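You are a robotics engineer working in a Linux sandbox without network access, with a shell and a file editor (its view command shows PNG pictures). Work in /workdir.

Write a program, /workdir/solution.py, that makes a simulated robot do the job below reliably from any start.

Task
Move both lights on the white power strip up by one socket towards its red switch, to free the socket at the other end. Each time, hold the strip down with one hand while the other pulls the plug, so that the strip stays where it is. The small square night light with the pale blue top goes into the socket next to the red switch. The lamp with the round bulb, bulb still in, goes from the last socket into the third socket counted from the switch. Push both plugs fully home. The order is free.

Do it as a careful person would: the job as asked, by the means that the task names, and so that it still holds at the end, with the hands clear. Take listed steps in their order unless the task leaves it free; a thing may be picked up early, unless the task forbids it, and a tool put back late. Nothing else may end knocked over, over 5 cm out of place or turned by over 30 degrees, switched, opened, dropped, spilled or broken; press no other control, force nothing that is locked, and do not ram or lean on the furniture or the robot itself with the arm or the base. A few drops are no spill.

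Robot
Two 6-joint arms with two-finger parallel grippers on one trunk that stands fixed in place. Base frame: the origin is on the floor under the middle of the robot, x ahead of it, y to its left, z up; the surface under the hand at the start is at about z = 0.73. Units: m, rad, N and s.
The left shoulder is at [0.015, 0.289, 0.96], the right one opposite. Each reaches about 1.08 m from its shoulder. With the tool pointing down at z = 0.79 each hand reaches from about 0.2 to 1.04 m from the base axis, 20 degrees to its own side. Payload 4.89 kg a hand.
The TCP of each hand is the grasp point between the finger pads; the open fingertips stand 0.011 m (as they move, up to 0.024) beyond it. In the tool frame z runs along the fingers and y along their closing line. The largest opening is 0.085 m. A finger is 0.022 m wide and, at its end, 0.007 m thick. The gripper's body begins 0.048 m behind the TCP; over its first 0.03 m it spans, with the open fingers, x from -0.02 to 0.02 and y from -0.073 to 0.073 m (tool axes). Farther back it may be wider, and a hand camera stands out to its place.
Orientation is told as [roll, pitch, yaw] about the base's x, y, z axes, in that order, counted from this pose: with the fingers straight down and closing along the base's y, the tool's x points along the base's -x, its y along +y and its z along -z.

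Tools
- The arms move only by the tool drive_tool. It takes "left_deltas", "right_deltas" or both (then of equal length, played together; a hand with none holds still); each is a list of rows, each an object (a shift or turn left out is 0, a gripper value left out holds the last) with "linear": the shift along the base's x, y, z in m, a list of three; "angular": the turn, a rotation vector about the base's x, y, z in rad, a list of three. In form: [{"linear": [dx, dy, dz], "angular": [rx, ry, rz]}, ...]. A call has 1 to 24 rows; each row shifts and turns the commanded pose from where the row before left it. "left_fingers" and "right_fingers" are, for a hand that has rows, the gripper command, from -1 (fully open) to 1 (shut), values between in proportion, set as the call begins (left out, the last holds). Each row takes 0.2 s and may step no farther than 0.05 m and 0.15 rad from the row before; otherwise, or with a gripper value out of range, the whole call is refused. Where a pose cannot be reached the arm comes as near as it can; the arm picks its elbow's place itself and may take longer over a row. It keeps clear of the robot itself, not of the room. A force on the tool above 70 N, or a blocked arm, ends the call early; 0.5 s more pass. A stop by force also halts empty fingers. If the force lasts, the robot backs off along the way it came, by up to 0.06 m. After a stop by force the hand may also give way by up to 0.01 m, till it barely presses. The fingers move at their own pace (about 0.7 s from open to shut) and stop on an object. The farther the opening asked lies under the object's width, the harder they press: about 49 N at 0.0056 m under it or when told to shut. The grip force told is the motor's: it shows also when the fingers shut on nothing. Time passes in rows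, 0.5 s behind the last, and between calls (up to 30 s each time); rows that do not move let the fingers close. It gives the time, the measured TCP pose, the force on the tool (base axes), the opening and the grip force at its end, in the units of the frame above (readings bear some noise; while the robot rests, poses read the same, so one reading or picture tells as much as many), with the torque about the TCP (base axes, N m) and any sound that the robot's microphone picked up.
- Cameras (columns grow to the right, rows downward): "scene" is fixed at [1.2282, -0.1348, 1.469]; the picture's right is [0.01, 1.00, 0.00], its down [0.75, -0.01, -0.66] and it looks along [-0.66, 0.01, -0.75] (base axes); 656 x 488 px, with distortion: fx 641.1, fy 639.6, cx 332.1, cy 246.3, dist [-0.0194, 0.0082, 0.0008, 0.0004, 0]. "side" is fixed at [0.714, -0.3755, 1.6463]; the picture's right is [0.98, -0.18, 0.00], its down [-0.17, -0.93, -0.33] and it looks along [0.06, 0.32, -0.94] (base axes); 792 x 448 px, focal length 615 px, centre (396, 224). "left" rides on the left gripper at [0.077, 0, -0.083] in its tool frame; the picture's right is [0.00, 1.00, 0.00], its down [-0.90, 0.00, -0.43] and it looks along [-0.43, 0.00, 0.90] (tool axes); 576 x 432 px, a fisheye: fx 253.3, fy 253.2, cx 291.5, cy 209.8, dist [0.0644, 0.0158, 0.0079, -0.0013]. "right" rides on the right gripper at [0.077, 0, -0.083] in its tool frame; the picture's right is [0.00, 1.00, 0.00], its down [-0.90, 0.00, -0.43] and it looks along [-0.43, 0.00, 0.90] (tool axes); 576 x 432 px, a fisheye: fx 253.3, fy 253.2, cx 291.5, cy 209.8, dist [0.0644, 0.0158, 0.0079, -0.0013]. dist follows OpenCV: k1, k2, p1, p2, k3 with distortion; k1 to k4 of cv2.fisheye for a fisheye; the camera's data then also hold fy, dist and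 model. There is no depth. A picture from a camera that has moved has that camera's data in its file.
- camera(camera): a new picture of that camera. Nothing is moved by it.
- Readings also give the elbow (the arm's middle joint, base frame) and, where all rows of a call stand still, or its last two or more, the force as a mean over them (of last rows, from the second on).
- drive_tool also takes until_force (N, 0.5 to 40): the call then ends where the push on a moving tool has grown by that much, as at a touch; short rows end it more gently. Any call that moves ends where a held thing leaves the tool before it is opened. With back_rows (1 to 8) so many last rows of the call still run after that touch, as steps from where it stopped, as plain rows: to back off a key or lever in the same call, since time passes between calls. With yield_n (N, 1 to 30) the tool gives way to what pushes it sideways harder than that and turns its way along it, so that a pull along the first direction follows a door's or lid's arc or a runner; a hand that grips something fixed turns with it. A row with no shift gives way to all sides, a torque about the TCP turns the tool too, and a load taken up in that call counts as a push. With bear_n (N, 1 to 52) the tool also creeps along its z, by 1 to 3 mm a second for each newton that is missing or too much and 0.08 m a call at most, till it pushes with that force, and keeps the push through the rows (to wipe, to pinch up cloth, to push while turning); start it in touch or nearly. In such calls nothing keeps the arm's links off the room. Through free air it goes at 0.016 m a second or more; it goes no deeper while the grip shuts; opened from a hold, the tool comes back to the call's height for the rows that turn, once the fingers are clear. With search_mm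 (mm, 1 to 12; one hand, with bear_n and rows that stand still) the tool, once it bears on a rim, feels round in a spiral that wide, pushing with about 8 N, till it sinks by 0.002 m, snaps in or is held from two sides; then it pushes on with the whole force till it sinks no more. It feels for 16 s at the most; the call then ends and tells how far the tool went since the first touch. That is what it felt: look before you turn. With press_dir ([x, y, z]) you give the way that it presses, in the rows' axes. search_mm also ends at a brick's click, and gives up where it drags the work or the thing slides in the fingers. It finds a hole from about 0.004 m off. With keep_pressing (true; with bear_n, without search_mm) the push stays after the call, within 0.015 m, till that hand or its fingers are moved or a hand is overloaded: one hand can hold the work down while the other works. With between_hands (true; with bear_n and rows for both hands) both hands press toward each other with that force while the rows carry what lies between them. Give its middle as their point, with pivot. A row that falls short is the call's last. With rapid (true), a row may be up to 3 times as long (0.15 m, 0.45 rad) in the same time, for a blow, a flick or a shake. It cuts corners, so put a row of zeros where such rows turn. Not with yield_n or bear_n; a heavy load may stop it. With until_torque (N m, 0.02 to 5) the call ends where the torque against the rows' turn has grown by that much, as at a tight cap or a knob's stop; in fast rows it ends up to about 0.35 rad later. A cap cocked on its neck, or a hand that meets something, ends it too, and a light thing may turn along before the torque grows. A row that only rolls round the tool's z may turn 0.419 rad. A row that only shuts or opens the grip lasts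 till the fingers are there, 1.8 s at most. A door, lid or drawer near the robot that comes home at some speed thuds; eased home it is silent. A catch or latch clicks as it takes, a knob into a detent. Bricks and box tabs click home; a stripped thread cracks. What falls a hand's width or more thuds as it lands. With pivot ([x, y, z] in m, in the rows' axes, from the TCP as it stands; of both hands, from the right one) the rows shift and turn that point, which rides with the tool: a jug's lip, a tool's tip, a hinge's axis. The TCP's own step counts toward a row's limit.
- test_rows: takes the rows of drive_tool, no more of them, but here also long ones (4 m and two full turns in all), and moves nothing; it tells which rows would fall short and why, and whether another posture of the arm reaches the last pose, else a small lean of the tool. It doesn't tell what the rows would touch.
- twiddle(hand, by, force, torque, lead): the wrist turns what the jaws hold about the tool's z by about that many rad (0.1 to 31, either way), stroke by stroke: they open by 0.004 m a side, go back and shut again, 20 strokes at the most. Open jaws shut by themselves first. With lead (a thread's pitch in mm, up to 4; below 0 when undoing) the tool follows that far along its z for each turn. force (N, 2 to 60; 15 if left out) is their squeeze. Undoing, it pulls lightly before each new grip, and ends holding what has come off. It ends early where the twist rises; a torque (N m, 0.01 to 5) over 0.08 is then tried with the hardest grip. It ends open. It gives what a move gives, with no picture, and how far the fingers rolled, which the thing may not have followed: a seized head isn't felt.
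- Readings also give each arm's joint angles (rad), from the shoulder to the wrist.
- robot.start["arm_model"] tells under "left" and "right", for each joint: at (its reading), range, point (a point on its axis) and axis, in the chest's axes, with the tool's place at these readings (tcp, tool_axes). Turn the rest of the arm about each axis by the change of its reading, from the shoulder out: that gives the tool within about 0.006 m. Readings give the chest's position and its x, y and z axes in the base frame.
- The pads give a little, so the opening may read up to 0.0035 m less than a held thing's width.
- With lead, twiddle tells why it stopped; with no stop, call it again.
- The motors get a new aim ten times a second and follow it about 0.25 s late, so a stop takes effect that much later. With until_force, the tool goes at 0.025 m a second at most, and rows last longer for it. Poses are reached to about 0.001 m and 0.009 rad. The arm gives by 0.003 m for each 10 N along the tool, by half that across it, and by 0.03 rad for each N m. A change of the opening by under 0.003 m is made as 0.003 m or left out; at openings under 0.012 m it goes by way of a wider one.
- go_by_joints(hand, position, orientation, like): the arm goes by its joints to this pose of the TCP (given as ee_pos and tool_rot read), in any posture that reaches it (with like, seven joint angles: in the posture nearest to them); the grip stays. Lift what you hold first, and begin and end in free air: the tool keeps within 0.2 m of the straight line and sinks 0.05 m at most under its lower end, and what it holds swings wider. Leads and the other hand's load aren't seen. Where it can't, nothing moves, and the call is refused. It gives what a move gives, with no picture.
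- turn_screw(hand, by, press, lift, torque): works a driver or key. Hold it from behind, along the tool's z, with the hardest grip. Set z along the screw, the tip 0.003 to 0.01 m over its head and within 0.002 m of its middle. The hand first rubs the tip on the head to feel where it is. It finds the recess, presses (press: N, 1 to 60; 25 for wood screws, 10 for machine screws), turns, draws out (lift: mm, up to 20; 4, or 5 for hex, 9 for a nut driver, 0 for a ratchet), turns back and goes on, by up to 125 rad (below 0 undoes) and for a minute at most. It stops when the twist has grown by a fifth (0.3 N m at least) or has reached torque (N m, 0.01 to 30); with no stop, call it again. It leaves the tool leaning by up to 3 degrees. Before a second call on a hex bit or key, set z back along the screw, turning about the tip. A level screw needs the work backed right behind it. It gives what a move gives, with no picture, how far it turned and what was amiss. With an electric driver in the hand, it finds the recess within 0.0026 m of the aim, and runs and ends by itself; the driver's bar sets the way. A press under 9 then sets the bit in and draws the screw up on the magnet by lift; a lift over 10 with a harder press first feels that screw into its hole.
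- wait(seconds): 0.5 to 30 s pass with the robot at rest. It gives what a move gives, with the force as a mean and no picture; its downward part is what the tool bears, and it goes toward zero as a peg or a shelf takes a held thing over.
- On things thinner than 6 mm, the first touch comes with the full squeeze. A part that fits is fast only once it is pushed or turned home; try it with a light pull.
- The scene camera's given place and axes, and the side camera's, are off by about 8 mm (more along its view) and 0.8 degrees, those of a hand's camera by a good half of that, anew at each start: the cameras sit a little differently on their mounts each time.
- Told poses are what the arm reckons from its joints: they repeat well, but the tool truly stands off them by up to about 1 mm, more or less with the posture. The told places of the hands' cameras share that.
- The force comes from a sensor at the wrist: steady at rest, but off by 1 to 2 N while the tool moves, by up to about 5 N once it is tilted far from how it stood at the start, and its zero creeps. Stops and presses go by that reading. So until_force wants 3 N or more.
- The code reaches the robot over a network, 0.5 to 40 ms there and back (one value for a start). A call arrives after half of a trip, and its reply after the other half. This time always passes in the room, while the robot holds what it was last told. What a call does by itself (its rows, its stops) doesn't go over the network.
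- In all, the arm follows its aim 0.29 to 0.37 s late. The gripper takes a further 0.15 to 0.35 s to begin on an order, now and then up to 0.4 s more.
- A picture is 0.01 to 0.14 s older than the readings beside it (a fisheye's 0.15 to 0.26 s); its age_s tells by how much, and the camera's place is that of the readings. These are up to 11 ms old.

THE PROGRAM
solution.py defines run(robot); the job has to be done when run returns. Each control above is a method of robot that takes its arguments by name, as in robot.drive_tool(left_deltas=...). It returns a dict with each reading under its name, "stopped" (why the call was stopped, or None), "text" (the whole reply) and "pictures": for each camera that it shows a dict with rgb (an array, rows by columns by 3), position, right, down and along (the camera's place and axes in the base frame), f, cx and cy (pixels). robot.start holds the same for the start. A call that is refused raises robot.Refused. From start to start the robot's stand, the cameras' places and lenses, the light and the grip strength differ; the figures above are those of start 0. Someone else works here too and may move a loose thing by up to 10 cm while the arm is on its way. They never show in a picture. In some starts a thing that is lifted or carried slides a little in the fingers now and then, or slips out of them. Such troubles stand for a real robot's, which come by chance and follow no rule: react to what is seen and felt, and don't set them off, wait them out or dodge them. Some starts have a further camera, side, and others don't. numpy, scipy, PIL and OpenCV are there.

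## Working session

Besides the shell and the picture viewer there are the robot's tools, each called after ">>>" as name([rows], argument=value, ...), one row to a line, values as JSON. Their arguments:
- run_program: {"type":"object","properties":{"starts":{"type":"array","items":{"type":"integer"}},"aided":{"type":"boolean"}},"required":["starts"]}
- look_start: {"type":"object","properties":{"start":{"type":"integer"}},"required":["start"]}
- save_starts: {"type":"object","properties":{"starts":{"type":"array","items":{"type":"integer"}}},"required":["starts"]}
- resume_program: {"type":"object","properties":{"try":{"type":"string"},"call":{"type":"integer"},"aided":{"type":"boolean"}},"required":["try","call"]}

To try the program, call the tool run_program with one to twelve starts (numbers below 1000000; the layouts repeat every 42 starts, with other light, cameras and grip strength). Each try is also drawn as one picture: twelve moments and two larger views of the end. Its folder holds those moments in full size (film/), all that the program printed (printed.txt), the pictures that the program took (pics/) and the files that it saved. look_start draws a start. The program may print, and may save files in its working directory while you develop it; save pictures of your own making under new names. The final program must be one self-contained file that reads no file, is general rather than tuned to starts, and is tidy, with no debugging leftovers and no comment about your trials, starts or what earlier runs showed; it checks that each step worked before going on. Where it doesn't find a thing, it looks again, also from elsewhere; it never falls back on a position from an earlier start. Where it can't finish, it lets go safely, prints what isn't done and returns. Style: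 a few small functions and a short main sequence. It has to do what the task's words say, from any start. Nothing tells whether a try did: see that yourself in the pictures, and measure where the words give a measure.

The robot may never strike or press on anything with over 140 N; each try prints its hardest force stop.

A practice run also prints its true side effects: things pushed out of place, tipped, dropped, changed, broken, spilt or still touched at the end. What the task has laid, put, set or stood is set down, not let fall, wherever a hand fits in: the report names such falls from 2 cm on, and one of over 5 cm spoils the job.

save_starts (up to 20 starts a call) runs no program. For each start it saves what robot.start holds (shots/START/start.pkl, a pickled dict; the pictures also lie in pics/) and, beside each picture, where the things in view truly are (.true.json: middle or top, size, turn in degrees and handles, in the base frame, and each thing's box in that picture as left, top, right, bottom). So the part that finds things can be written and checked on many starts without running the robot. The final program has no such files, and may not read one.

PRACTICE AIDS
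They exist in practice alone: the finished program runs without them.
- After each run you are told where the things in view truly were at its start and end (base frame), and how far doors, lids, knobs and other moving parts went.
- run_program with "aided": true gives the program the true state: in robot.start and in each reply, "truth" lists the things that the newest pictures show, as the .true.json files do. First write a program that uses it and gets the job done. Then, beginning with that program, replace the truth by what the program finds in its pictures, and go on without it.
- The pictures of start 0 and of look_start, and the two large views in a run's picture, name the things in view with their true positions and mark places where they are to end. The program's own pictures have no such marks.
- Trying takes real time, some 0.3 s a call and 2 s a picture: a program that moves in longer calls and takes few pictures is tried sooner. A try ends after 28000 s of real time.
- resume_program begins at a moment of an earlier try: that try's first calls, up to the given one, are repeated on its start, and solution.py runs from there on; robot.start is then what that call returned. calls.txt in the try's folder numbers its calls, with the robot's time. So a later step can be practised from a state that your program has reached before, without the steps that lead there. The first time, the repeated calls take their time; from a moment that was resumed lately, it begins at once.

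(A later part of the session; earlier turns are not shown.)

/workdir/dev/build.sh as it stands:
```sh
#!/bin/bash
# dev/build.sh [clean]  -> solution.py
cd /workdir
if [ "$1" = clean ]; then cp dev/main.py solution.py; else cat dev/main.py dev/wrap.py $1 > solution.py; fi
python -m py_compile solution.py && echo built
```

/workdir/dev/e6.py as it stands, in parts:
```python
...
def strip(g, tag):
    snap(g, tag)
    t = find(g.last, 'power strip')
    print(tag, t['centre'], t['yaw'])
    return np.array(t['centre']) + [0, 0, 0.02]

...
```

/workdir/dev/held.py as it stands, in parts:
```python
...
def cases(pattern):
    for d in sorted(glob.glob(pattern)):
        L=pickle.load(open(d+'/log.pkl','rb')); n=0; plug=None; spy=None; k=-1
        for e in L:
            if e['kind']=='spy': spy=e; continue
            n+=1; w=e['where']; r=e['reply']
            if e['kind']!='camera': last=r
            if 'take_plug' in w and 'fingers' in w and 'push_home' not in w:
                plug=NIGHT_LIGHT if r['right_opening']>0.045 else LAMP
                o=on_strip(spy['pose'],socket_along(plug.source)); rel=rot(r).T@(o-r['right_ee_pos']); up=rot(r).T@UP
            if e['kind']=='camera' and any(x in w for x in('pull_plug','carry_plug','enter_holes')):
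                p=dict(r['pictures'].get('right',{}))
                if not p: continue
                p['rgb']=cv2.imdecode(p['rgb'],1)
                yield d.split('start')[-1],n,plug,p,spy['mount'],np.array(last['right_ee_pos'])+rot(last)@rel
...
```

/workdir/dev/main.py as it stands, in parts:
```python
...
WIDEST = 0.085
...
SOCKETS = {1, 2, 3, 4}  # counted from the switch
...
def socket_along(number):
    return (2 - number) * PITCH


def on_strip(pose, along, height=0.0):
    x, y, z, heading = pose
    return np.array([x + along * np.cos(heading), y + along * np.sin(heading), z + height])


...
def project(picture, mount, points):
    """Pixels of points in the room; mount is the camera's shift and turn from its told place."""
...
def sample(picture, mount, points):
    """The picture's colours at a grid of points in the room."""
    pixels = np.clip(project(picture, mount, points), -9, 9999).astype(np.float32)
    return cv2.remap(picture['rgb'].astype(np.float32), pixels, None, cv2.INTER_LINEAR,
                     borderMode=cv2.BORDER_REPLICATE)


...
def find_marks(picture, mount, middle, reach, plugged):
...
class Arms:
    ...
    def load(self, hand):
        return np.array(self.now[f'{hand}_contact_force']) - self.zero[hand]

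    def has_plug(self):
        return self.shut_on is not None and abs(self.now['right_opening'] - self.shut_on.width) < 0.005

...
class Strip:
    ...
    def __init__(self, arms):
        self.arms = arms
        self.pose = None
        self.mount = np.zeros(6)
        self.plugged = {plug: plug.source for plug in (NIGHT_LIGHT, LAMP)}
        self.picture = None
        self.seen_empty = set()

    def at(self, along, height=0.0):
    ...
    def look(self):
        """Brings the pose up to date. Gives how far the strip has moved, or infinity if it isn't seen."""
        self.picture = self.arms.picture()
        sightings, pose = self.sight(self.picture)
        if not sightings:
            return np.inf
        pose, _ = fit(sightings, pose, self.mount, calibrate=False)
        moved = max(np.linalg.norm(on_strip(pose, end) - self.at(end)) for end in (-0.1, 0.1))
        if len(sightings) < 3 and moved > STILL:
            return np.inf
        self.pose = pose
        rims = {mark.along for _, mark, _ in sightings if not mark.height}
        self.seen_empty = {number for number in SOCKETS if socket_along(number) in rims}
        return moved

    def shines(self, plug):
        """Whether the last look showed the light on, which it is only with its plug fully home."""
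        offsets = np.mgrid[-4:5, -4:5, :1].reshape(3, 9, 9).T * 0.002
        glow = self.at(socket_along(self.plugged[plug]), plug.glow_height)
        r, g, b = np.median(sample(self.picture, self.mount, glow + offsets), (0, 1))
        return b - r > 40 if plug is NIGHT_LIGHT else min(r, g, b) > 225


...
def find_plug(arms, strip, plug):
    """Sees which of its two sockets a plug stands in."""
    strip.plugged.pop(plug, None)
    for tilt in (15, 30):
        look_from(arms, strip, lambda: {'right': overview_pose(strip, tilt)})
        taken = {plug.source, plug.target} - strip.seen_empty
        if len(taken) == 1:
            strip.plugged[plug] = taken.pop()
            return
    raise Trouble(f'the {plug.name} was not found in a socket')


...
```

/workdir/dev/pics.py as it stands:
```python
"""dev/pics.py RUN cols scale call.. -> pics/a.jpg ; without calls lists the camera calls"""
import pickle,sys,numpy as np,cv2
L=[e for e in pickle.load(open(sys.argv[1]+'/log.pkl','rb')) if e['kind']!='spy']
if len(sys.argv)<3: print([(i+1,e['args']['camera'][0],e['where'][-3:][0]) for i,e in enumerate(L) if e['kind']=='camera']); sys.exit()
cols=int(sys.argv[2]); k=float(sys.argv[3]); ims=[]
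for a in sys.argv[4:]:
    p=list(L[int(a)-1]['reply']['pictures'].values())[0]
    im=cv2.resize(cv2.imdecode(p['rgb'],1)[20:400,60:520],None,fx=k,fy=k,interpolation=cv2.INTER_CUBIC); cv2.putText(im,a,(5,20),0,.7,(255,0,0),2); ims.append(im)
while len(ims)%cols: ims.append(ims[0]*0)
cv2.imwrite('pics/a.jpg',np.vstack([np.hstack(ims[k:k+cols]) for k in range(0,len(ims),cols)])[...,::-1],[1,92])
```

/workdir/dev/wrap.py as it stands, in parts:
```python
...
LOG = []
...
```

View /workdir/pics/a.jpg

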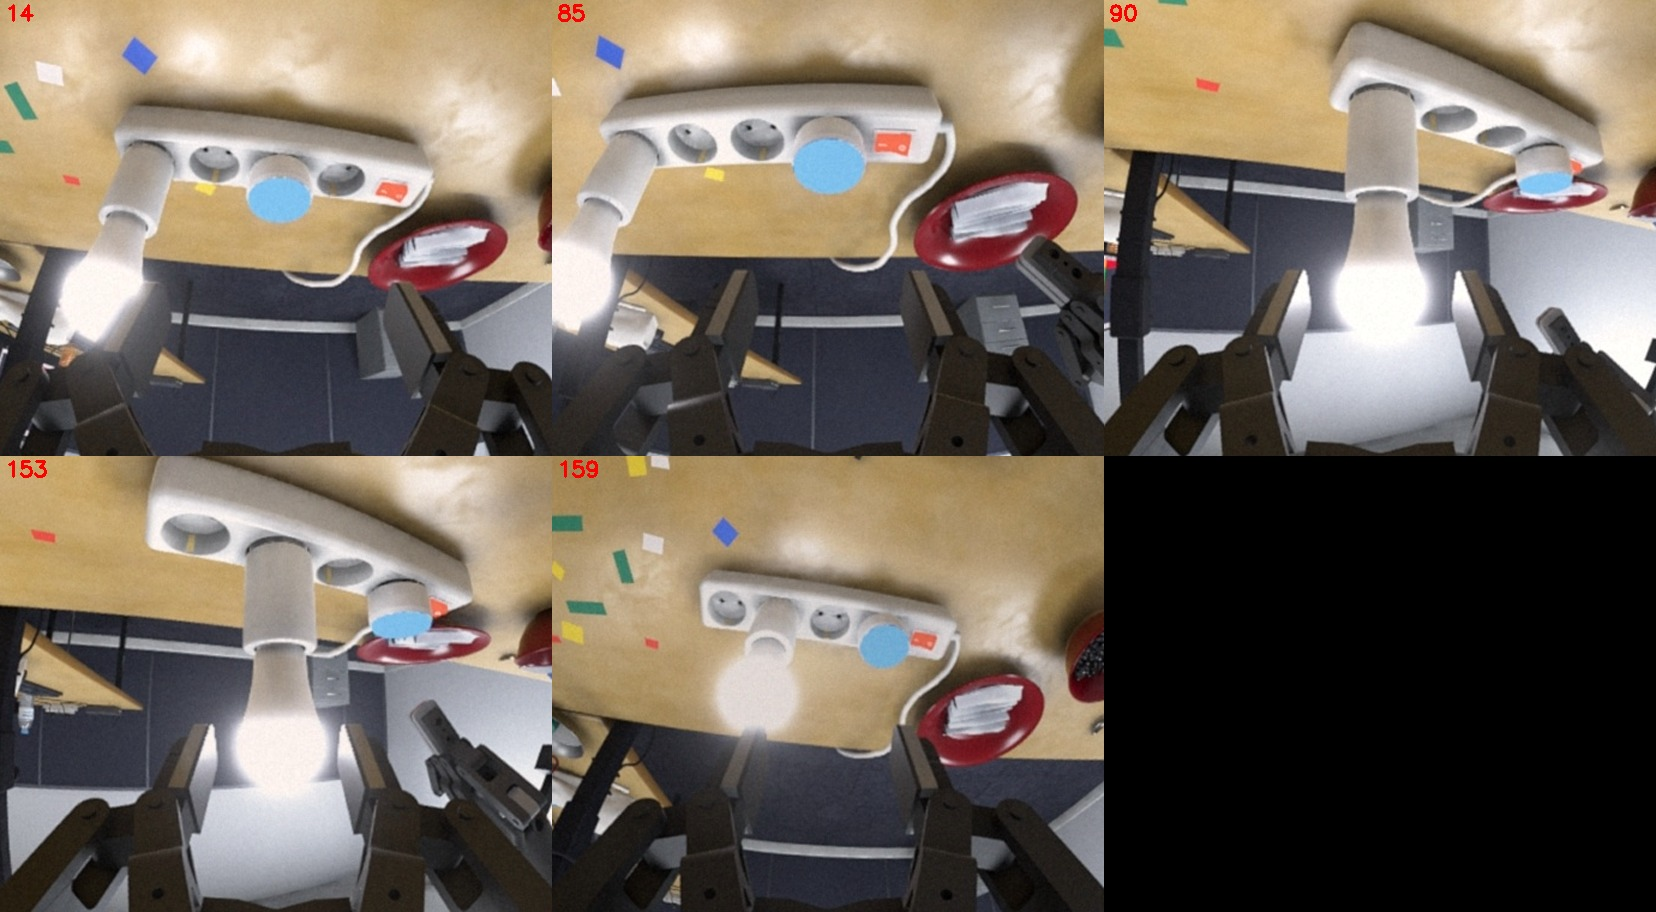

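```bash
cd /workdir; cat dev/t8.py | head -50; python - <<'E'
import pickle,glob
L=pickle.load(open('runs/012_start100/log.pkl','rb'))
n=0
for e in L:
    if e['kind']=='spy': print('   ',e['name'],e['result'],e.get('plugged'),list(e.keys())); continue
    n+=1
    if e['kind']=='camera': print(n,e['where'])
E
```

```text
import sys; sys.path.insert(0,'/workdir/dev')
from held import *
EDGES={NIGHT_LIGHT:((0.029,-1),),LAMP:((0.0052,1),(0.0028,-1))}
def plug_slide(picture,mount,plug,foot):
    heights=np.arange(-0.03,0.072,0.0005)
    towards=picture['position']-foot
    angles=np.arctan2(towards[1],towards[0])+np.linspace(-0.7,0.7,29)
    ring=plug.width/2*np.stack([np.cos(angles),np.sin(angles),0*angles],-1)
    pixels=project(picture,mount,foot+ring+heights[:,None,None]*UP).astype(np.float32)
    skin=np.log(cv2.remap(picture['rgb'].astype(np.float32),pixels,None,cv2.INTER_LINEAR).mean(-1)+30)
    slope=np.gradient(cv2.GaussianBlur(skin,(0,0),1.2),axis=0)
    slides=np.arange(-0.009,0.028,0.0005)
    score=0
    for h,sign in EDGES[plug]:
        e=np.median(slope,1)*sign if sign else np.median(np.abs(slope),1)
        score=score+np.interp(h-slides,heights,e)
    k=np.argmax(score)
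    return slides[k],score[k],score[np.abs(slides-slides[k])>0.004].max()
res={}
for s,n,plug,p,m,o in cases('/workdir/runs/01[12]_*'):
    a,b,c=plug_slide(p,m,plug,o); res.setdefault((plug.name,s),[]).append(f"{a*1e3:.1f}({b*100:.0f}/{c*100:.0f})")
for k in sorted(res): print(*k,*res[k])
import re,collections
c=collections.Counter()
for d in glob.glob('/workdir/runs/01[12]_*'):
    for e in pickle.load(open(d+'/log.pkl','rb')):
        if e['kind']!='spy':
            for l in e['reply'].get('text','').split('\n'):
                if 'heard' in l: c[(l.strip(),e['where'][1])]+=1; keys=[k for k in e['reply'] if 'hear' in k or 'sound' in k]; val=[e['reply'][k] for k in keys]
print(c,keys,val)
2 ['survey', 'find_strip', 'new', 'search', 'picture']
    search True {'night light': 2, 'lamp': 4} ['kind', 'name', 'result', 'pose', 'mount', 'plugged']
6 ['survey', 'picture']
9 ['survey', 'picture']
12 ['survey', 'picture']
15 ['survey', 'picture']
    calibrate True {'night light': 2, 'lamp': 4} ['kind', 'name', 'result', 'pose', 'mount', 'plugged']
22 ['move_plug', 'get_ready', 'unmoved', 'new', 'look', 'picture']
    look 0.0006492057076571025 {'night light': 2, 'lamp': 4} ['kind', 'name', 'result', 'pose', 'mount', 'plugged']
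27 ['move_plug', 'get_ready', 'unmoved', 'new', 'look', 'picture']
    look 0.00019638206579552933 {'night light': 2, 'lamp': 4} ['kind', 'name', 'result', 'pose', 'mount', 'plugged']
49 ['move_plug', 'pull_plug', 'new', 'look', 'picture']
    look 0.0009124215490962314 {'lamp': 4} ['kind', 'name', 'result', 'pose', 'mount', 'plugged']
60 ['move_plug', 'carry_plug', 'unmoved', 'new', 'look', 'picture']
    look 0.0006744641598047244 {'lamp': 4} ['kind', 'name', 'result', 'pose', 'mount', 'plugged']
62 ['move_plug', 'enter_holes', 'lower', 'new', 'look', 'picture']
    look 0.0002151084578916981 {'lamp': 4} ['kind', 'name', 'result', 'pose', 'mount', 'plugged']
85 ['move_plug', 'push_home', 'new', 'look', 'picture']
    look 0.00138583688853891 {'lamp': 4, 'night light': 1} ['kind', 'name', 'result', 'pose', 'mount', 'plugged']
87 ['move_plug', 'push_home', 'new', 'shines', 'picture']
    shines True {'lamp': 4, 'night light': 1} ['kind', 'name', 'result', 'pose', 'mount', 'plugged']
94 ['move_plug', 'get_ready', 'unmoved', 'new', 'look', 'picture']
    look 0.00168466471873061 {'lamp': 4, 'night light': 1} ['kind', 'name', 'result', 'pose', 'mount', 'plugged']
98 ['move_plug', 'get_ready', 'unmoved', 'new', 'look', 'picture']
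    look 0.00042260244212880194 {'lamp': 4, 'night light': 1} ['kind', 'name', 'result', 'pose', 'mount', 'plugged']
120 ['move_plug', 'pull_plug', 'new', 'look', 'picture']
    look 0.0010008881064147925 {'night light': 1} ['kind', 'name', 'result', 'pose', 'mount', 'plugged']
132 ['move_plug', 'carry_plug', 'unmoved', 'new', 'look', 'picture']
    look 0.0012429273372266496 {'night light': 1} ['kind', 'name', 'result', 'pose', 'mount', 'plugged']
134 ['move_plug', 'enter_holes', 'lower', 'new', 'look', 'picture']
    look 6.59441687768734e-05 {'night light': 1} ['kind', 'name', 'result', 'pose', 'mount', 'plugged']
154 ['move_plug', 'push_home', 'new', 'look', 'picture']
    look 0.0025355902116765833 {'night light': 1, 'lamp': 3} ['kind', 'name', 'result', 'pose', 'mount', 'plugged']
156 ['move_plug', 'push_home', 'new', 'shines', 'picture']
    shines True {'night light': 1, 'lamp': 3} ['kind', 'name', 'result', 'pose', 'mount', 'plugged']
```

```bash
cd /workdir; cat dev/held.py; cat > dev/t9.py <<'E'
import sys,glob,pickle; sys.path.insert(0,'/workdir/dev')
from main import *
np.set_printoptions(precision=0,suppress=True,linewidth=220)
def patch(p,m,pt):
    offsets = np.mgrid[-4:5, -4:5, :1].reshape(3, 9, 9).T * 0.002
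    s=sample(p,m,pt+offsets); return np.median(s,(0,1))
rows=[]
for d in sorted(glob.glob(sys.argv[1])):
    L=pickle.load(open(d+'/log.pkl','rb')); n=0; out=[]; crops=[]; outn=[]
    for k,e in enumerate(L):
        if e['kind']!='spy':
            n+=1
            if e['kind']=='camera': cam=e; cn=n
            else: last=e['reply']
            continue
        if e['name']!='look' : continue
        p=dict(cam['reply']['pictures']['right']); p['rgb']=cv2.imdecode(p['rgb'],1)
        pl=e['plugged']; m=e['mount']; pose=e['pose']
        if 'lamp' in pl:
            seat=(np.array(last['right_ee_pos']),)
            g=on_strip(pose,socket_along(pl['lamp']),0.112)
            px=project(p,m,g)
            if 0<px[0]<576 and 0<px[1]<432: out.append(f"{patch(p,m,g).min():.0f}")
            if 'night light' not in pl and last['right_opening']<0.055:
                g=np.array(last['right_ee_pos'])+[0,0,0.005]; c=patch(p,m,g); outn.append(f"off{c[2]-c[0]:.0f}")
        else:
            g=np.array(last['right_ee_pos'])+[0,0,0.08]
            out.append(f"off{patch(p,m,g).min():.0f}")
        if 'night light' in pl:
            c=patch(p,m,on_strip(pose,socket_along(pl['night light']),0.034)); outn.append(f"{c[2]-c[0]:.0f}")
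    print(d[-8:],'L',*out,'| N',*outn)
E
python dev/t9.py 'runs/01[123]_*'
```

```text
"""collects pictures of a held plug with the plug's unslid origin"""
import sys,pickle,glob; sys.path.insert(0,'/workdir/dev')
from main_v1 import *
def rot(r): return Rotation.from_euler('xyz',r['right_tool_rot']).as_matrix()@FINGERS_DOWN
def cases(pattern):
    for d in sorted(glob.glob(pattern)):
        L=pickle.load(open(d+'/log.pkl','rb')); n=0; plug=None; spy=None; k=-1
        for e in L:
            if e['kind']=='spy': spy=e; continue
            n+=1; w=e['where']; r=e['reply']
            if e['kind']!='camera': last=r
            if 'take_plug' in w and 'fingers' in w and 'push_home' not in w:
                plug=NIGHT_LIGHT if r['right_opening']>0.045 else LAMP
                o=on_strip(spy['pose'],socket_along(plug.source)); rel=rot(r).T@(o-r['right_ee_pos']); up=rot(r).T@UP
            if e['kind']=='camera' and any(x in w for x in('pull_plug','carry_plug','enter_holes')):
                p=dict(r['pictures'].get('right',{}))
                if not p: continue
                p['rgb']=cv2.imdecode(p['rgb'],1)
                yield d.split('start')[-1],n,plug,p,spy['mount'],np.array(last['right_ee_pos'])+rot(last)@rel
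def unwrap(p,mount,o,radius,hs,span=0.8):
    to=p['position']-o; a=np.arctan2(to[1],to[0])+np.linspace(-span,span,41)
    pts=o+np.stack(np.broadcast_arrays(radius*np.cos(a)[None],radius*np.sin(a)[None],hs[:,None]),-1)
    return cv2.remap(p['rgb'],project(p,mount,pts).astype(np.float32),None,cv2.INTER_LINEAR)
if __name__=='__main__':
    hs=np.arange(0.07,-0.05,-0.0005)
    rows={NIGHT_LIGHT:[],LAMP:[]}; seen=set()
    for s,n,plug,p,m,o in cases('/workdir/runs/01[12]_*'):
        if (s,plug) in seen and s!='108': continue
        seen.add((s,plug))
        im=unwrap(p,m,o,plug.width/2,hs); im=cv2.resize(im,(70,480)); cv2.putText(im,f'{s}',(2,12),0,.45,(255,0,0),1)
        for h in (0.06,0.03,0,-0.02,-0.04): im[int((0.07-h)/0.00025),:6]=(255,0,0)
        rows[plug].append(im)
    W=max(len(v) for v in rows.values())
    cv2.imwrite('/workdir/pics/a.jpg',np.vstack([np.hstack(v+[v[0]*0]*(W-len(v))) for v in rows.values()])[...,::-1],[1,92])
_start30 L 242 249 246 231 254 250 254 246 off24 off25 off26 242 | N 121 117 off36 off35 off40 117 117 117 2 118 117 120
_start31 L 233 221 239 240 234 249 237 235 off13 off13 off13 249 | N 115 111 off34 off34 off33 114 119 117 -4 116 114 115
_start32 L 255 244 232 227 223 230 234 230 off12 off12 off12 234 | N 120 119 off22 off22 off22 113 115 88 -8 117 117 114
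start100 L 255 242 254 240 254 248 250 253 off16 off16 off18 254 | N 121 121 off30 off29 off31 126 126 125 -6 119 127 116
start101 L 244 255 253 254 244 246 255 253 off16 off20 off20 254 | N 112 110 off30 off31 off29 115 99 21 -7 114 112 106
start102 L 239 243 231 238 233 233 245 223 off13 off14 off14 248 | N 115 114 off35 off35 off34 115 117 108 -6 113 112 111
start103 L 254 255 254 255 254 255 254 254 off17 off22 off23 254 | N 123 119 off27 off32 off30 123 123 120 -8 119 117 120
start104 L 254 242 255 246 254 254 255 254 off20 off19 off17 255 | N 108 104 off30 off28 off29 109 102 79 -11 106 101 97
start105 L 249 244 237 254 245 217 241 244 off16 off17 off17 242 | N 124 122 off29 off30 off30 109 121 118 -6 125 125 120
start106 L 255 255 255 255 255 255 255 255 off15 off15 off16 255 | N 88 89 off21 off21 off21 102 105 106 -9 107 104 93
start107 L 242 230 249 226 241 233 255 233 off18 off20 off20 254 | N 100 96 off17 off15 off15 98 101 78 -9 105 106 105
start108 L 254 227 239 244 245 240 235 254 off16 off19 off19 off19 off17 off15 245 | N 116 103 off18 off18 off19 111 107 111 -9 115 112 113 4 99 112
start109 L 255 255 253 255 255 255 255 255 off20 off23 off25 253 | N 118 106 off33 off36 off35 99 109 87 -8 120 116 118
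start110 L 243 252 248 253 251 255 248 254 off18 off17 off19 253 | N 101 105 off24 off24 off25 103 112 103 -9 106 102 106
start111 L 240 247 238 219 247 242 off17 off20 off18 218 | N 108 110 off20 off22 off22 100 112 14 -9 107 102 99
start108 L 254 254 245 243 235 240 249 243 off17 off16 off19 237 213 | N 117 117 off18 off18 off17 off16 111 113 108 -9 107 114 108 97
start112 L 255 255 255 255 255 255 255 255 off22 off22 off23 255 255 | N 84 106 off32 off31 off31 off31 89 92 19 -10 101 104 77 87
```

```bash
cd /workdir; python dev/pics.py runs/013_start108 3 1.2 96 121 129 51 60 70
```

```text
(no output)
```

View /workdir/pics/a.jpg

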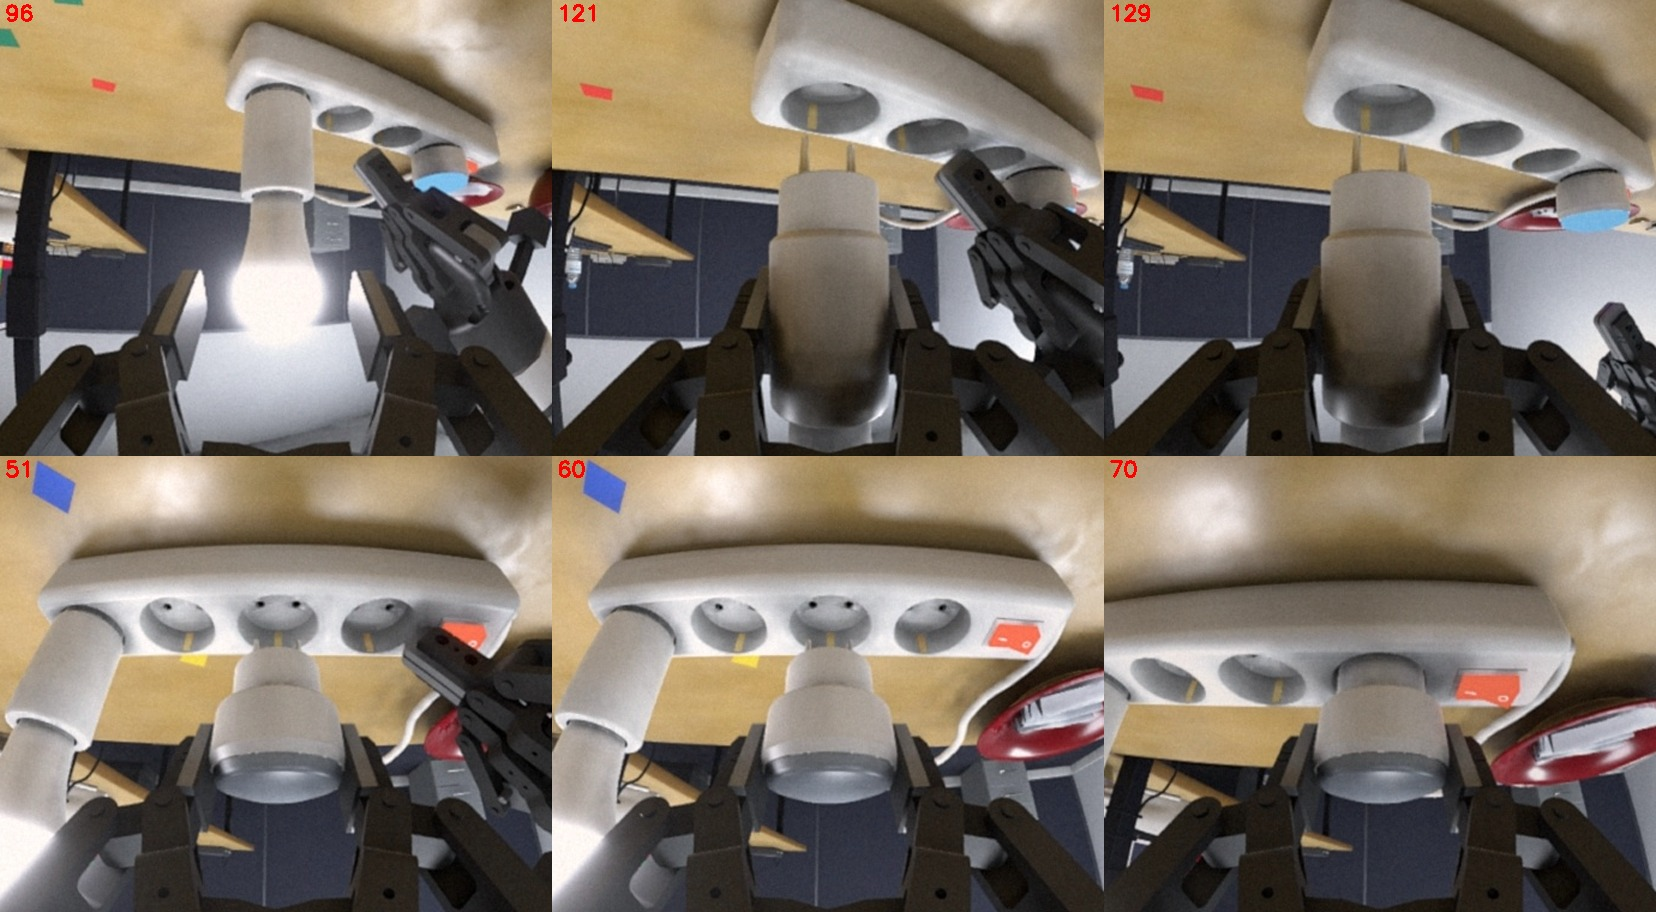

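```bash
cd /workdir
cat > dev/fault1.py <<'E'

# ======== fault: each plug is let fall once over its old socket and once over its new one
DONE = set()
LASTOPEN = [0.0]
def FAULT(robot, name, where, args):
    last = next((e['reply'] for e in LOG[::-1] if e['kind'] in ('drive_tool', 'wait')), None)
    if last is None: return
    which = 'N' if last['right_opening'] > 0.045 else 'L'
    key = None
    if name == 'wait' and 'pull_plug' in where and 'look' in where: key = which, 'old'
    if name == 'drive_tool' and 'enter_holes' in where and 'tare' in where: key = which, 'new'
    if key and key not in DONE:
        DONE.add(key); print('FAULT', key)
        robot.drive_tool(right_deltas=[{}] * 3, right_fingers=1 - 2 * (last['right_opening'] + 0.006) / WIDEST)
        robot.drive_tool(right_deltas=[{}] * 3, right_fingers=1)
E
dev/build.sh dev/fault1.py
```

```text
built
```

>>> run_program(starts=[33,34], aided=true)

```text
start 33: the program ran to its end; ended at 84 s after 71 calls; force stops 0; side effects: none; picture: runs/014_start33/film.png
truly, at the start (base frame, m): power strip middle [0.875, -0.13, 0.75], turned -90.0 degrees; plug-in night light middle [0.875, -0.13, 0.77], turned -90.0 degrees; plug-in lamp holder middle [0.875, -0.232, 0.783], turned -90.0 degrees; plastic spoon middle [0.417, 0.204, 0.785], turned -149.0 degrees; steel nail middle [0.458, -0.013, 0.835], turned -97.0 degrees; yellow tape marker middle [0.66, -0.509, 0.73], turned -128.0 degrees; white tape marker middle [0.635, -0.529, 0.73], turned -152.0 degrees; steel nail middle [0.435, -0.197, 0.835], turned -97.0 degrees; large plastic mug middle [0.401, 0.211, 0.773], turned 120.0 degrees; yellow tape marker middle [0.738, -0.335, 0.73], turned -173.0 degrees;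 white tape marker middle [0.742, -0.309, 0.73], turned -99.0 degrees; steel nail middle [0.453, -0.057, 0.835], turned -97.0 degrees; frosted plastic glass middle [0.598, 0.041, 0.763], turned -70.0 degrees; yellow tape marker middle [0.659, -0.222, 0.73], turned -101.0 degrees; green tape marker middle [0.8, -0.449, 0.73], turned -92.0 degrees; steel nail middle [0.441, -0.15, 0.835], turned -97.0 degrees
truly, at the end (base frame, m): power strip middle [0.875, -0.13, 0.75], turned -90.0 degrees; plug-in night light middle [0.875, -0.13, 0.783], turned -90.0 degrees; plug-in lamp holder middle [0.875, -0.232, 0.783], turned -90.0 degrees; led light bulb middle [0.875, -0.232, 0.857], turned -90.0 degrees; power strip switch middle [0.876, -0.033, 0.772], turned to 12.0 degrees (shut -12.0, open 12.0); crumpled tissue middle [0.993, 0.105, 0.747], its own corners [[0.968, 0.05, 0.752], [0.959, 0.044, 0.759], [1.058, 0.075, 0.739], [1.054, 0.074, 0.734]], 28% lying open; plastic bowl middle [0.844, 0.226, 0.761], turned -90.0 degrees; wrist strap middle [0.693, -0.1, 0.736]; deep plastic plate middle [1.012, 0.115, 0.746], turned -90.0 degrees; blue tape marker middle [0.808, -0.244, 0.73], turned -134.0 degrees; yellow tape marker middle [0.659, -0.222, 0.73], turned -101.0 degrees; tape measure middle [0.651, -0.028, 0.747], turned -143.0 degrees; tape lock slider middle [0.619, -0.047, 0.747], slid to 0.0 (shut 0.0, open 0.007); white tape marker middle [0.742, -0.309, 0.73], turned -99.0 degrees; measuring tape hook middle [0.611, -0.019, 0.747], slid to -0.0 (shut 0.0, open 0.045); yellow tape marker middle [0.947, -0.195, 0.73], turned -114.0 degrees
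truly, parts that move: power strip switch turns from -12 (shut) to 12 (open) degrees: 12 at the start, 12 to 12 on the way, 12 at the end; tape lock slider slides from 0 (shut) to 7 (open) mm: 0 at the start, 0 to 0 on the way, 0 at the end; measuring tape hook slides from 0 (shut) to 45 (open) mm: -0 at the start, -0 to -0 on the way, -0 at the end
FAULT ('N', 'old')
Going back to the night light: the night light is not in the hand.
Not done: moving the night light and moving the lamp, because the night light was not found in a socket.

start 34: the program ran to its end; ended at 156 s after 137 calls; force stops 0; side effects: none; picture: runs/014_start34/film.png
truly, at the start (base frame, m): power strip middle [0.825, -0.18, 0.75], turned -90.0 degrees; plug-in night light middle [0.825, -0.18, 0.77], turned -90.0 degrees; plug-in lamp holder middle [0.825, -0.282, 0.783], turned -90.0 degrees; third strip socket middle [0.825, -0.231, 0.733], slid to 0.0 (shut 0.0, open 0.0); steel nail middle [0.408, -0.064, 0.835], turned -97.0 degrees; frosted plastic glass middle [0.548, -0.009, 0.763], turned -70.0 degrees; steel nail middle [0.403, -0.108, 0.835], turned -97.0 degrees; yellow tape marker middle [0.61, -0.559, 0.73], turned -128.0 degrees; white tape marker middle [0.585, -0.579, 0.73], turned -152.0 degrees; plastic spoon middle [0.367, 0.154, 0.785], turned -149.0 degrees; measuring tape hook middle [0.561, -0.069, 0.747], slid to -0.0 (shut 0.0, open 0.045); tape measure middle [0.601, -0.079, 0.747], turned -143.0 degrees; steel nail middle [0.385, -0.247, 0.835], turned -97.0 degrees; yellow tape marker middle [0.688, -0.385, 0.73], turned -173.0 degrees; steel nail middle [0.395, -0.153, 0.835], turned -97.0 degrees; tape lock slider middle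 [0.569, -0.098, 0.747], slid to 0.0 (shut 0.0, open 0.007)
truly, at the end (base frame, m): power strip middle [0.825, -0.175, 0.75], turned -91.0 degrees; plug-in night light middle [0.825, -0.12, 0.782], turned -90.0 degrees; plug-in lamp holder middle [0.823, -0.277, 0.783], turned -90.0 degrees; led light bulb middle [0.823, -0.277, 0.857], turned -90.0 degrees; power strip switch middle [0.826, -0.079, 0.772], turned to 12.0 degrees (shut -12.0, open 12.0); plastic bowl middle [0.794, 0.176, 0.761], turned -90.0 degrees; crumpled tissue middle [0.943, 0.055, 0.747], its own corners [[0.918, 0.0, 0.752], [0.909, -0.006, 0.759], [1.008, 0.025, 0.739], [1.004, 0.024, 0.734]], 28% lying open; wrist strap middle [0.643, -0.15, 0.736]; deep plastic plate middle [0.962, 0.065, 0.746], turned -90.0 degrees; blue tape marker middle [0.758, -0.294, 0.73], turned -134.0 degrees; tape measure middle [0.601, -0.079, 0.747], turned -143.0 degrees; yellow tape marker middle [0.609, -0.273, 0.73], turned -101.0 degrees; tape lock slider middle [0.569, -0.098, 0.747], slid to 0.0 (shut 0.0, open 0.007); white tape marker middle [0.692, -0.359, 0.73], turned -99.0 degrees; measuring tape hook middle [0.561, -0.069, 0.747], slid to -0.0 (shut 0.0, open 0.045); yellow tape marker middle [0.897, -0.246, 0.73], turned -114.0 degrees
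truly, parts that move: third strip socket slides from 0 (shut) to 0 (open) mm: 0 at the start, 0 to 0 on the way, 0 at the end; measuring tape hook slides from 0 (shut) to 45 (open) mm: -0 at the start, -0 to -0 on the way, -0 at the end; tape lock slider slides from 0 (shut) to 7 (open) mm: 0 at the start, 0 to 0 on the way, 0 at the end; power strip switch turns from -12 (shut) to 12 (open) degrees: 12 at the start, 12 to 12 on the way, 12 at the end; second strip socket slides from 0 (shut) to 0 (open) mm: 0 at the start, 0 to 0 on the way, 0 at the end; first strip socket slides from 0 (shut) to 0 (open) mm: 0 at the start, 0 to 0.2 on the way, 0.2 at the end
FAULT ('N', 'old')
Going back to the night light: the night light is not in the hand.
FAULT ('N', 'new')
Going back to the night light: the night light is not in the hand.
Not done: moving the night light and moving the lamp, because the night light was not found in a socket.
```

```bash
cd /workdir; python dev/rep.py runs/014_start33 v 45 80 | cut -c1-200; python dev/pics.py runs/014_start33; python dev/pics.py runs/014_start34;  python dev/rep.py runs/014_start34 v 108 140 | cut -c1-200
```

```text
46 cam right  strip(875.0 -130.0 750.0)-90.0/0  light(875.0 -130.0 783.0)-90.0/0 holder(875.0 -232.0 783.0)-90.0/0
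      look 0.00017732144268269644 (875.4 -129.1 769.4 89.8)
47 61.9 free_strip/press/nudge l(874.7 -47.7 796.9) F(4.5 -0.2 37.8) o0.0 L38 
48 62.8 free_strip/press/nudge l(875.0 -47.8 797.0) F(5.8 -0.9 21.6) o0.0 L22 
49 63.6 free_strip/press/nudge l(875.2 -48.1 797.2) F(2.0 1.1 9.7) o0.0 L10 
50 64.4 free_strip/press/nudge l(875.3 -48.1 797.2) F(3.1 0.7 5.0) o0.0 L5 
51 65.2 free_strip/press/nudge l(875.4 -48.2 797.2) F(0.5 0.8 2.5) o0.0 L2 
52 66.2 free_strip/shift/go l(876.1 -47.8 841.1) F(0.2 0.9 -0.3) o0.0 L-0 
53 67.6 free_strip/shift/go l(875.9 52.7 881.6) F(-0.2 0.9 0.0) o0.0 L0 
55 cam right  strip(875.0 -130.0 750.0)-90.0/0  light(875.0 -130.0 783.0)-90.0/0 holder(875.0 -232.0 783.0)-90.0/0
      look 0.0008394913083007293 (875.7 -129.1 769.4 89.5)
56 71.6 withdraw/release_plug/fingers r(875.3 -129.1 845.9) F(1.1 0.7 0.6) o58.8 L-0 
57 72.6 withdraw/release_plug/shift/go r(840.0 -128.9 907.1) F(0.6 0.7 -0.4) o58.8 L-0 
58 74.1 withdraw/rise/go l(876.0 52.3 1009.7) F(0.6 1.2 -0.4) o0.0 r(840.0 -128.7 1009.0) F(0.7 0.1 -0.2) o58.8 L-0 
59 75.1 withdraw/go l(877.5 90.3 1010.3) F(0.6 0.6 0.5) o0.0 L0 
60 76.3 find_plug/look_from/travel/go r(821.3 -138.3 1010.5) F(0.4 -0.3 0.3) o58.8 L0 
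61 77.3 find_plug/look_from/travel/go r(823.1 -138.4 971.8) F(-0.1 0.1 0.5) o58.8 L0 
63 cam right  strip(875.0 -130.0 750.0)-90.0/0  light(875.0 -130.0 783.0)-90.0/0 holder(875.0 -232.0 783.0)-90.0/0
      look 0.0013459045796159021 (874.8 -129.8 769.4 89.3)
64 79.4 find_plug/look_from/travel/rise/go r(823.0 -138.1 1010.2) F(0.0 0.2 -0.4) o58.8 L0 
65 80.7 find_plug/look_from/travel/go r(770.7 -147.3 1009.9) F(0.2 0.4 0.2) o58.8 L-0 
66 81.7 find_plug/look_from/travel/go r(771.4 -146.1 951.3) F(0.5 0.1 0.7) o58.8 L-0 
68 cam right  strip(875.0 -130.0 750.0)-90.0/0  light(875.0 -130.0 783.0)-90.0/0 holder(875.0 -232.0 783.0)-90.0/0
      look 0.0010879530563880464 (874.2 -129.2 769.4 89.2)
69 83.8 withdraw/rise/go l(877.6 90.7 1010.1) F(0.6 0.6 0.0) o0.0 r(771.1 -146.3 1009.8) F(0.9 -0.4 -0.9) o58.8 L0 
[(2, 's', 'new'), (5, 'r', 'survey'), (8, 'r', 'survey'), (11, 'r', 'survey'), (14, 'r', 'survey'), (20, 'r', 'new'), (24, 'r', 'new'), (46, 'r', 'new'), (55, 'r', 'new'), (63, 'r', 'new'), (68, 'r', 'new')]
[(2, 's', 'new'), (5, 'r', 'survey'), (8, 'r', 'survey'), (11, 'r', 'survey'), (14, 'r', 'survey'), (20, 'r', 'new'), (26, 'r', 'new'), (52, 'r', 'new'), (60, 'r', 'new'), (68, 'r', 'new'), (73, 'r', 'new'), (77, 'r', 'new'), (103, 'r', 'new'), (111, 'r', 'new'), (114, 'r', 'new'), (126, 'r', 'new'), (131, 'r', 'new')]
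108 127.3 free_strip/shift/go l(823.9 -100.4 839.2) F(-1.1 -0.2 0.1) o0.0 L0 
109 128.7 free_strip/shift/go l(824.1 -0.6 879.7) F(-1.2 0.2 0.3) o0.0 L0 
111 cam right  strip(826.0 -180.0 750.0)-90.0/0  light(826.0 -180.0 820.0)-90.0/2 holder(825.0 -282.0 783.0)-90.0/0
      look 0.0004375526656230232 (827.2 -181.0 769.5 89.8)
      sag -0.0014999999999999927 None
112 131.7 enter_holes/carry_plug/travel/go r(825.0 -130.0 847.8) F(0.4 0.1 -1.2) o48.4 L-0 
114 cam right  strip(826.0 -180.0 750.0)-90.0/0  light(824.0 -128.0 822.0)-90.0/2 holder(825.0 -282.0 783.0)-90.0/0
      look 0.0004730035309774157 (827.5 -181.2 769.5 89.7)
      sag -0.0014999999999999927 None
115 133.9 enter_holes/go r(826.5 -129.0 842.0) F(0.6 0.4 -1.3) o48.4 L-0 
116 138.8 enter_holes/tare r(827.2 -129.8 844.7) F(0.5 -1.4 3.7) o0.0 L-0 
117 139.9 enter_holes/touch_down r(827.4 -129.9 844.2) F(0.8 -0.2 -0.1) o0.0 L-0 stopped in row 3 (right hand): the force on the tool changed by as much as was asked; the commanded pose now lies on th
118 140.7 withdraw/release_plug/press/nudge r(827.3 -129.7 844.2) F(0.6 -0.3 2.6) o0.0 L-0 
119 143.0 withdraw/release_plug/fingers r(827.0 -128.9 842.4) F(0.1 0.5 -0.5) o59.3 L-0 
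120 144.3 withdraw/release_plug/shift/go r(791.8 -129.6 903.0) F(0.2 0.6 -0.8) o59.3 L-0 
121 145.8 withdraw/rise/go l(824.1 -0.8 1009.7) F(-1.4 -0.2 -0.4) o0.0 r(792.1 -129.6 1009.4) F(0.3 0.6 -0.8) o59.3 L-0 
122 146.8 withdraw/go l(828.8 38.4 1010.7) F(-1.4 -0.3 -0.3) o0.0 L-0 
123 148.1 find_plug/look_from/travel/go r(773.5 -189.8 1010.0) F(0.6 0.7 -0.2) o59.3 L-0 
124 149.1 find_plug/look_from/travel/go r(773.8 -190.8 972.2) F(0.3 0.4 -0.2) o59.3 L-0 
126 cam right  strip(825.0 -175.0 750.0)-91.0/0  light(825.0 -120.0 782.0)-90.0/7 holder(823.0 -277.0 783.0)-90.0/0
      look 0.006430766380727675 (825.1 -175.4 769.5 89.5)
127 151.2 find_plug/look_from/travel/rise/go r(773.6 -190.7 1009.8) F(0.3 0.2 -0.4) o59.3 L-0 
128 152.3 find_plug/look_from/travel/go r(722.1 -192.7 1010.5) F(1.0 0.6 -1.0) o59.3 L-1 
129 153.3 find_plug/look_from/travel/go r(721.3 -192.2 950.7) F(0.8 0.5 -0.4) o59.3 L0 
131 cam right  strip(825.0 -175.0 750.0)-91.0/0  light(825.0 -120.0 782.0)-90.0/7 holder(823.0 -277.0 783.0)-90.0/0
      look 0.00021781713645001663 (825.1 -175.4 769.5 89.6)
132 155.4 withdraw/rise/go l(828.9 38.5 1010.6) F(-1.0 0.0 0.0) o0.0 r(721.3 -192.3 1010.5) F(0.1 0.4 -1.4) o59.3 L0 
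133 156.3 withdraw/go l(826.1 44.7 1009.8) F(-0.4 -0.5 -0.1) o0.0 L-0 
```

```bash
cd /workdir; python dev/pics.py runs/014_start33 3 1.2 46 63 68; cp pics/a.jpg pics/b.jpg; python dev/pics.py runs/014_start34 3 1.2 68 126 131; python - <<'E'
import cv2,numpy as np
cv2.imwrite('/workdir/pics/a.jpg',np.vstack([cv2.imread('/workdir/pics/b.jpg'),cv2.imread('/workdir/pics/a.jpg')]))
E
```

```text
(no output)
```

View /workdir/pics/a.jpg

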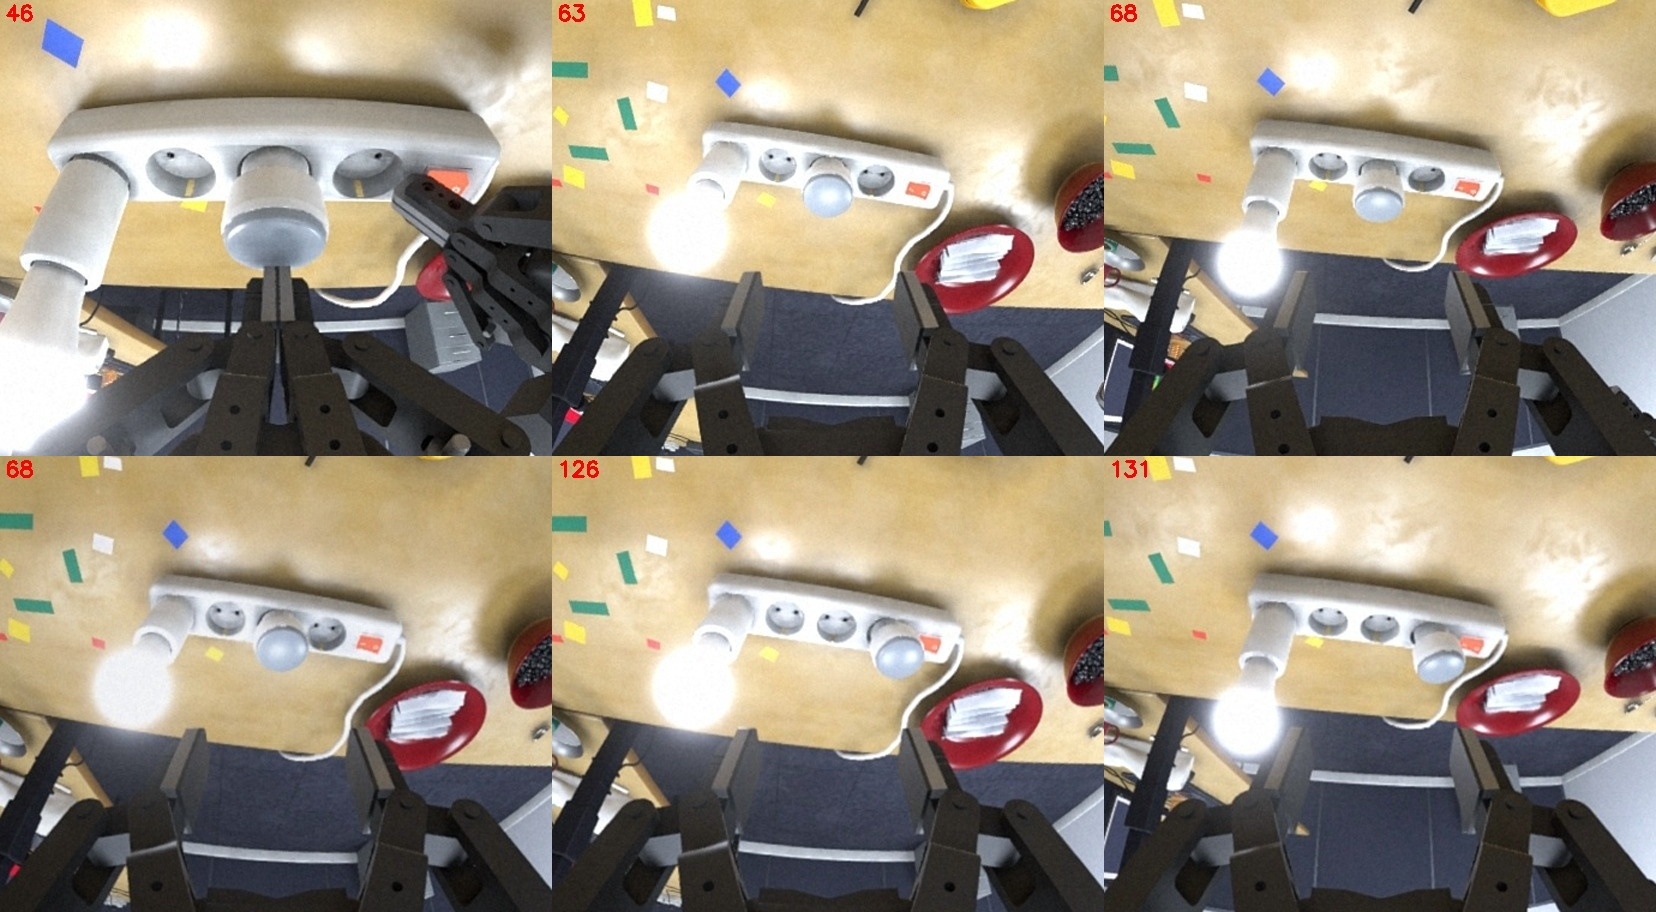

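```bash
cd /workdir; cat > dev/t10.py <<'E'
import sys,glob,pickle; sys.path.insert(0,'/workdir/dev')
from main import *
for d in sorted(glob.glob(sys.argv[1])):
    L=pickle.load(open(d+'/log.pkl','rb')); n=0
    for k,e in enumerate(L):
        if e['kind']!='spy':
            n+=1
            if e['kind']=='camera': cam=e; cn=n
            continue
        if e['name']!='look' or not ('find_plug' in cam['where'] or cam['where'][0]=='look_from'): continue
        p=dict(cam['reply']['pictures']['right']); p['rgb']=cv2.imdecode(p['rgb'],1)
        marks=find_marks(p,e['mount'],e['pose'][:3],0.25,{})
        out=[]
        for s in (1,2,3,4):
            c=[(np.linalg.norm(m.place-on_strip(e['pose'],m.along))*1e3,m.score) for m in marks if m.along==socket_along(s)]
            dist,sc=min(c); out.append(f"{s}:{sc:.2f}@{dist:.0f}" if dist<10 else f"{s}:-")
        print(d[-8:],cn,*out)
E
python dev/t10.py 'runs/01[34]_*'
```

```text
start108 159 1:- 2:0.55@0 3:0.29@3 4:0.58@0
start112 158 1:- 2:0.43@1 3:0.28@4 4:0.47@1
_start33 63 1:0.67@0 2:0.26@2 3:0.55@0 4:0.28@2
_start33 68 1:0.68@1 2:0.31@5 3:0.65@0 4:0.31@2
_start34 68 1:0.60@0 2:- 3:0.60@0 4:-
_start34 126 1:0.32@1 2:0.57@0 3:0.53@0 4:0.30@3
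_start34 131 1:0.36@2 2:0.65@0 3:0.62@0 4:0.34@2
```

```bash
cd /workdir; python - <<'E'
s=open('dev/main.py').read()
s=s.replace("        self.seen_empty = set()\n","        self.rim_scores = {}\n")
s=s.replace("""        rims = {mark.along for _, mark, _ in sightings if not mark.height}
        self.seen_empty = {number for number in SOCKETS if socket_along(number) in rims}
""","""        self.rim_scores = {mark.along: mark.score for _, mark, _ in sightings if not mark.height}
""")
s=s.replace("""    \"\"\"Sees which of its two sockets a plug stands in.\"\"\"""","""    \"\"\"Sees which of its two sockets a plug stands in: the rim of the empty one shows far more clearly.\"\"\"""")
s=s.replace("""        taken = {plug.source, plug.target} - strip.seen_empty
        if len(taken) == 1:
            strip.plugged[plug] = taken.pop()
            return
""","""        (faint, taken), (clear, _) = sorted((strip.rim_scores.get(socket_along(number), 0), number)
                                            for number in (plug.source, plug.target))
        if faint < 0.7 * clear:
            strip.plugged[plug] = taken
            return
""")
s=s.replace("min(r, g, b) > 225","min(r, g, b) > 205")
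open('dev/main.py','w').write(s)
E
dev/build.sh dev/fault1.py
```

```text
built
```

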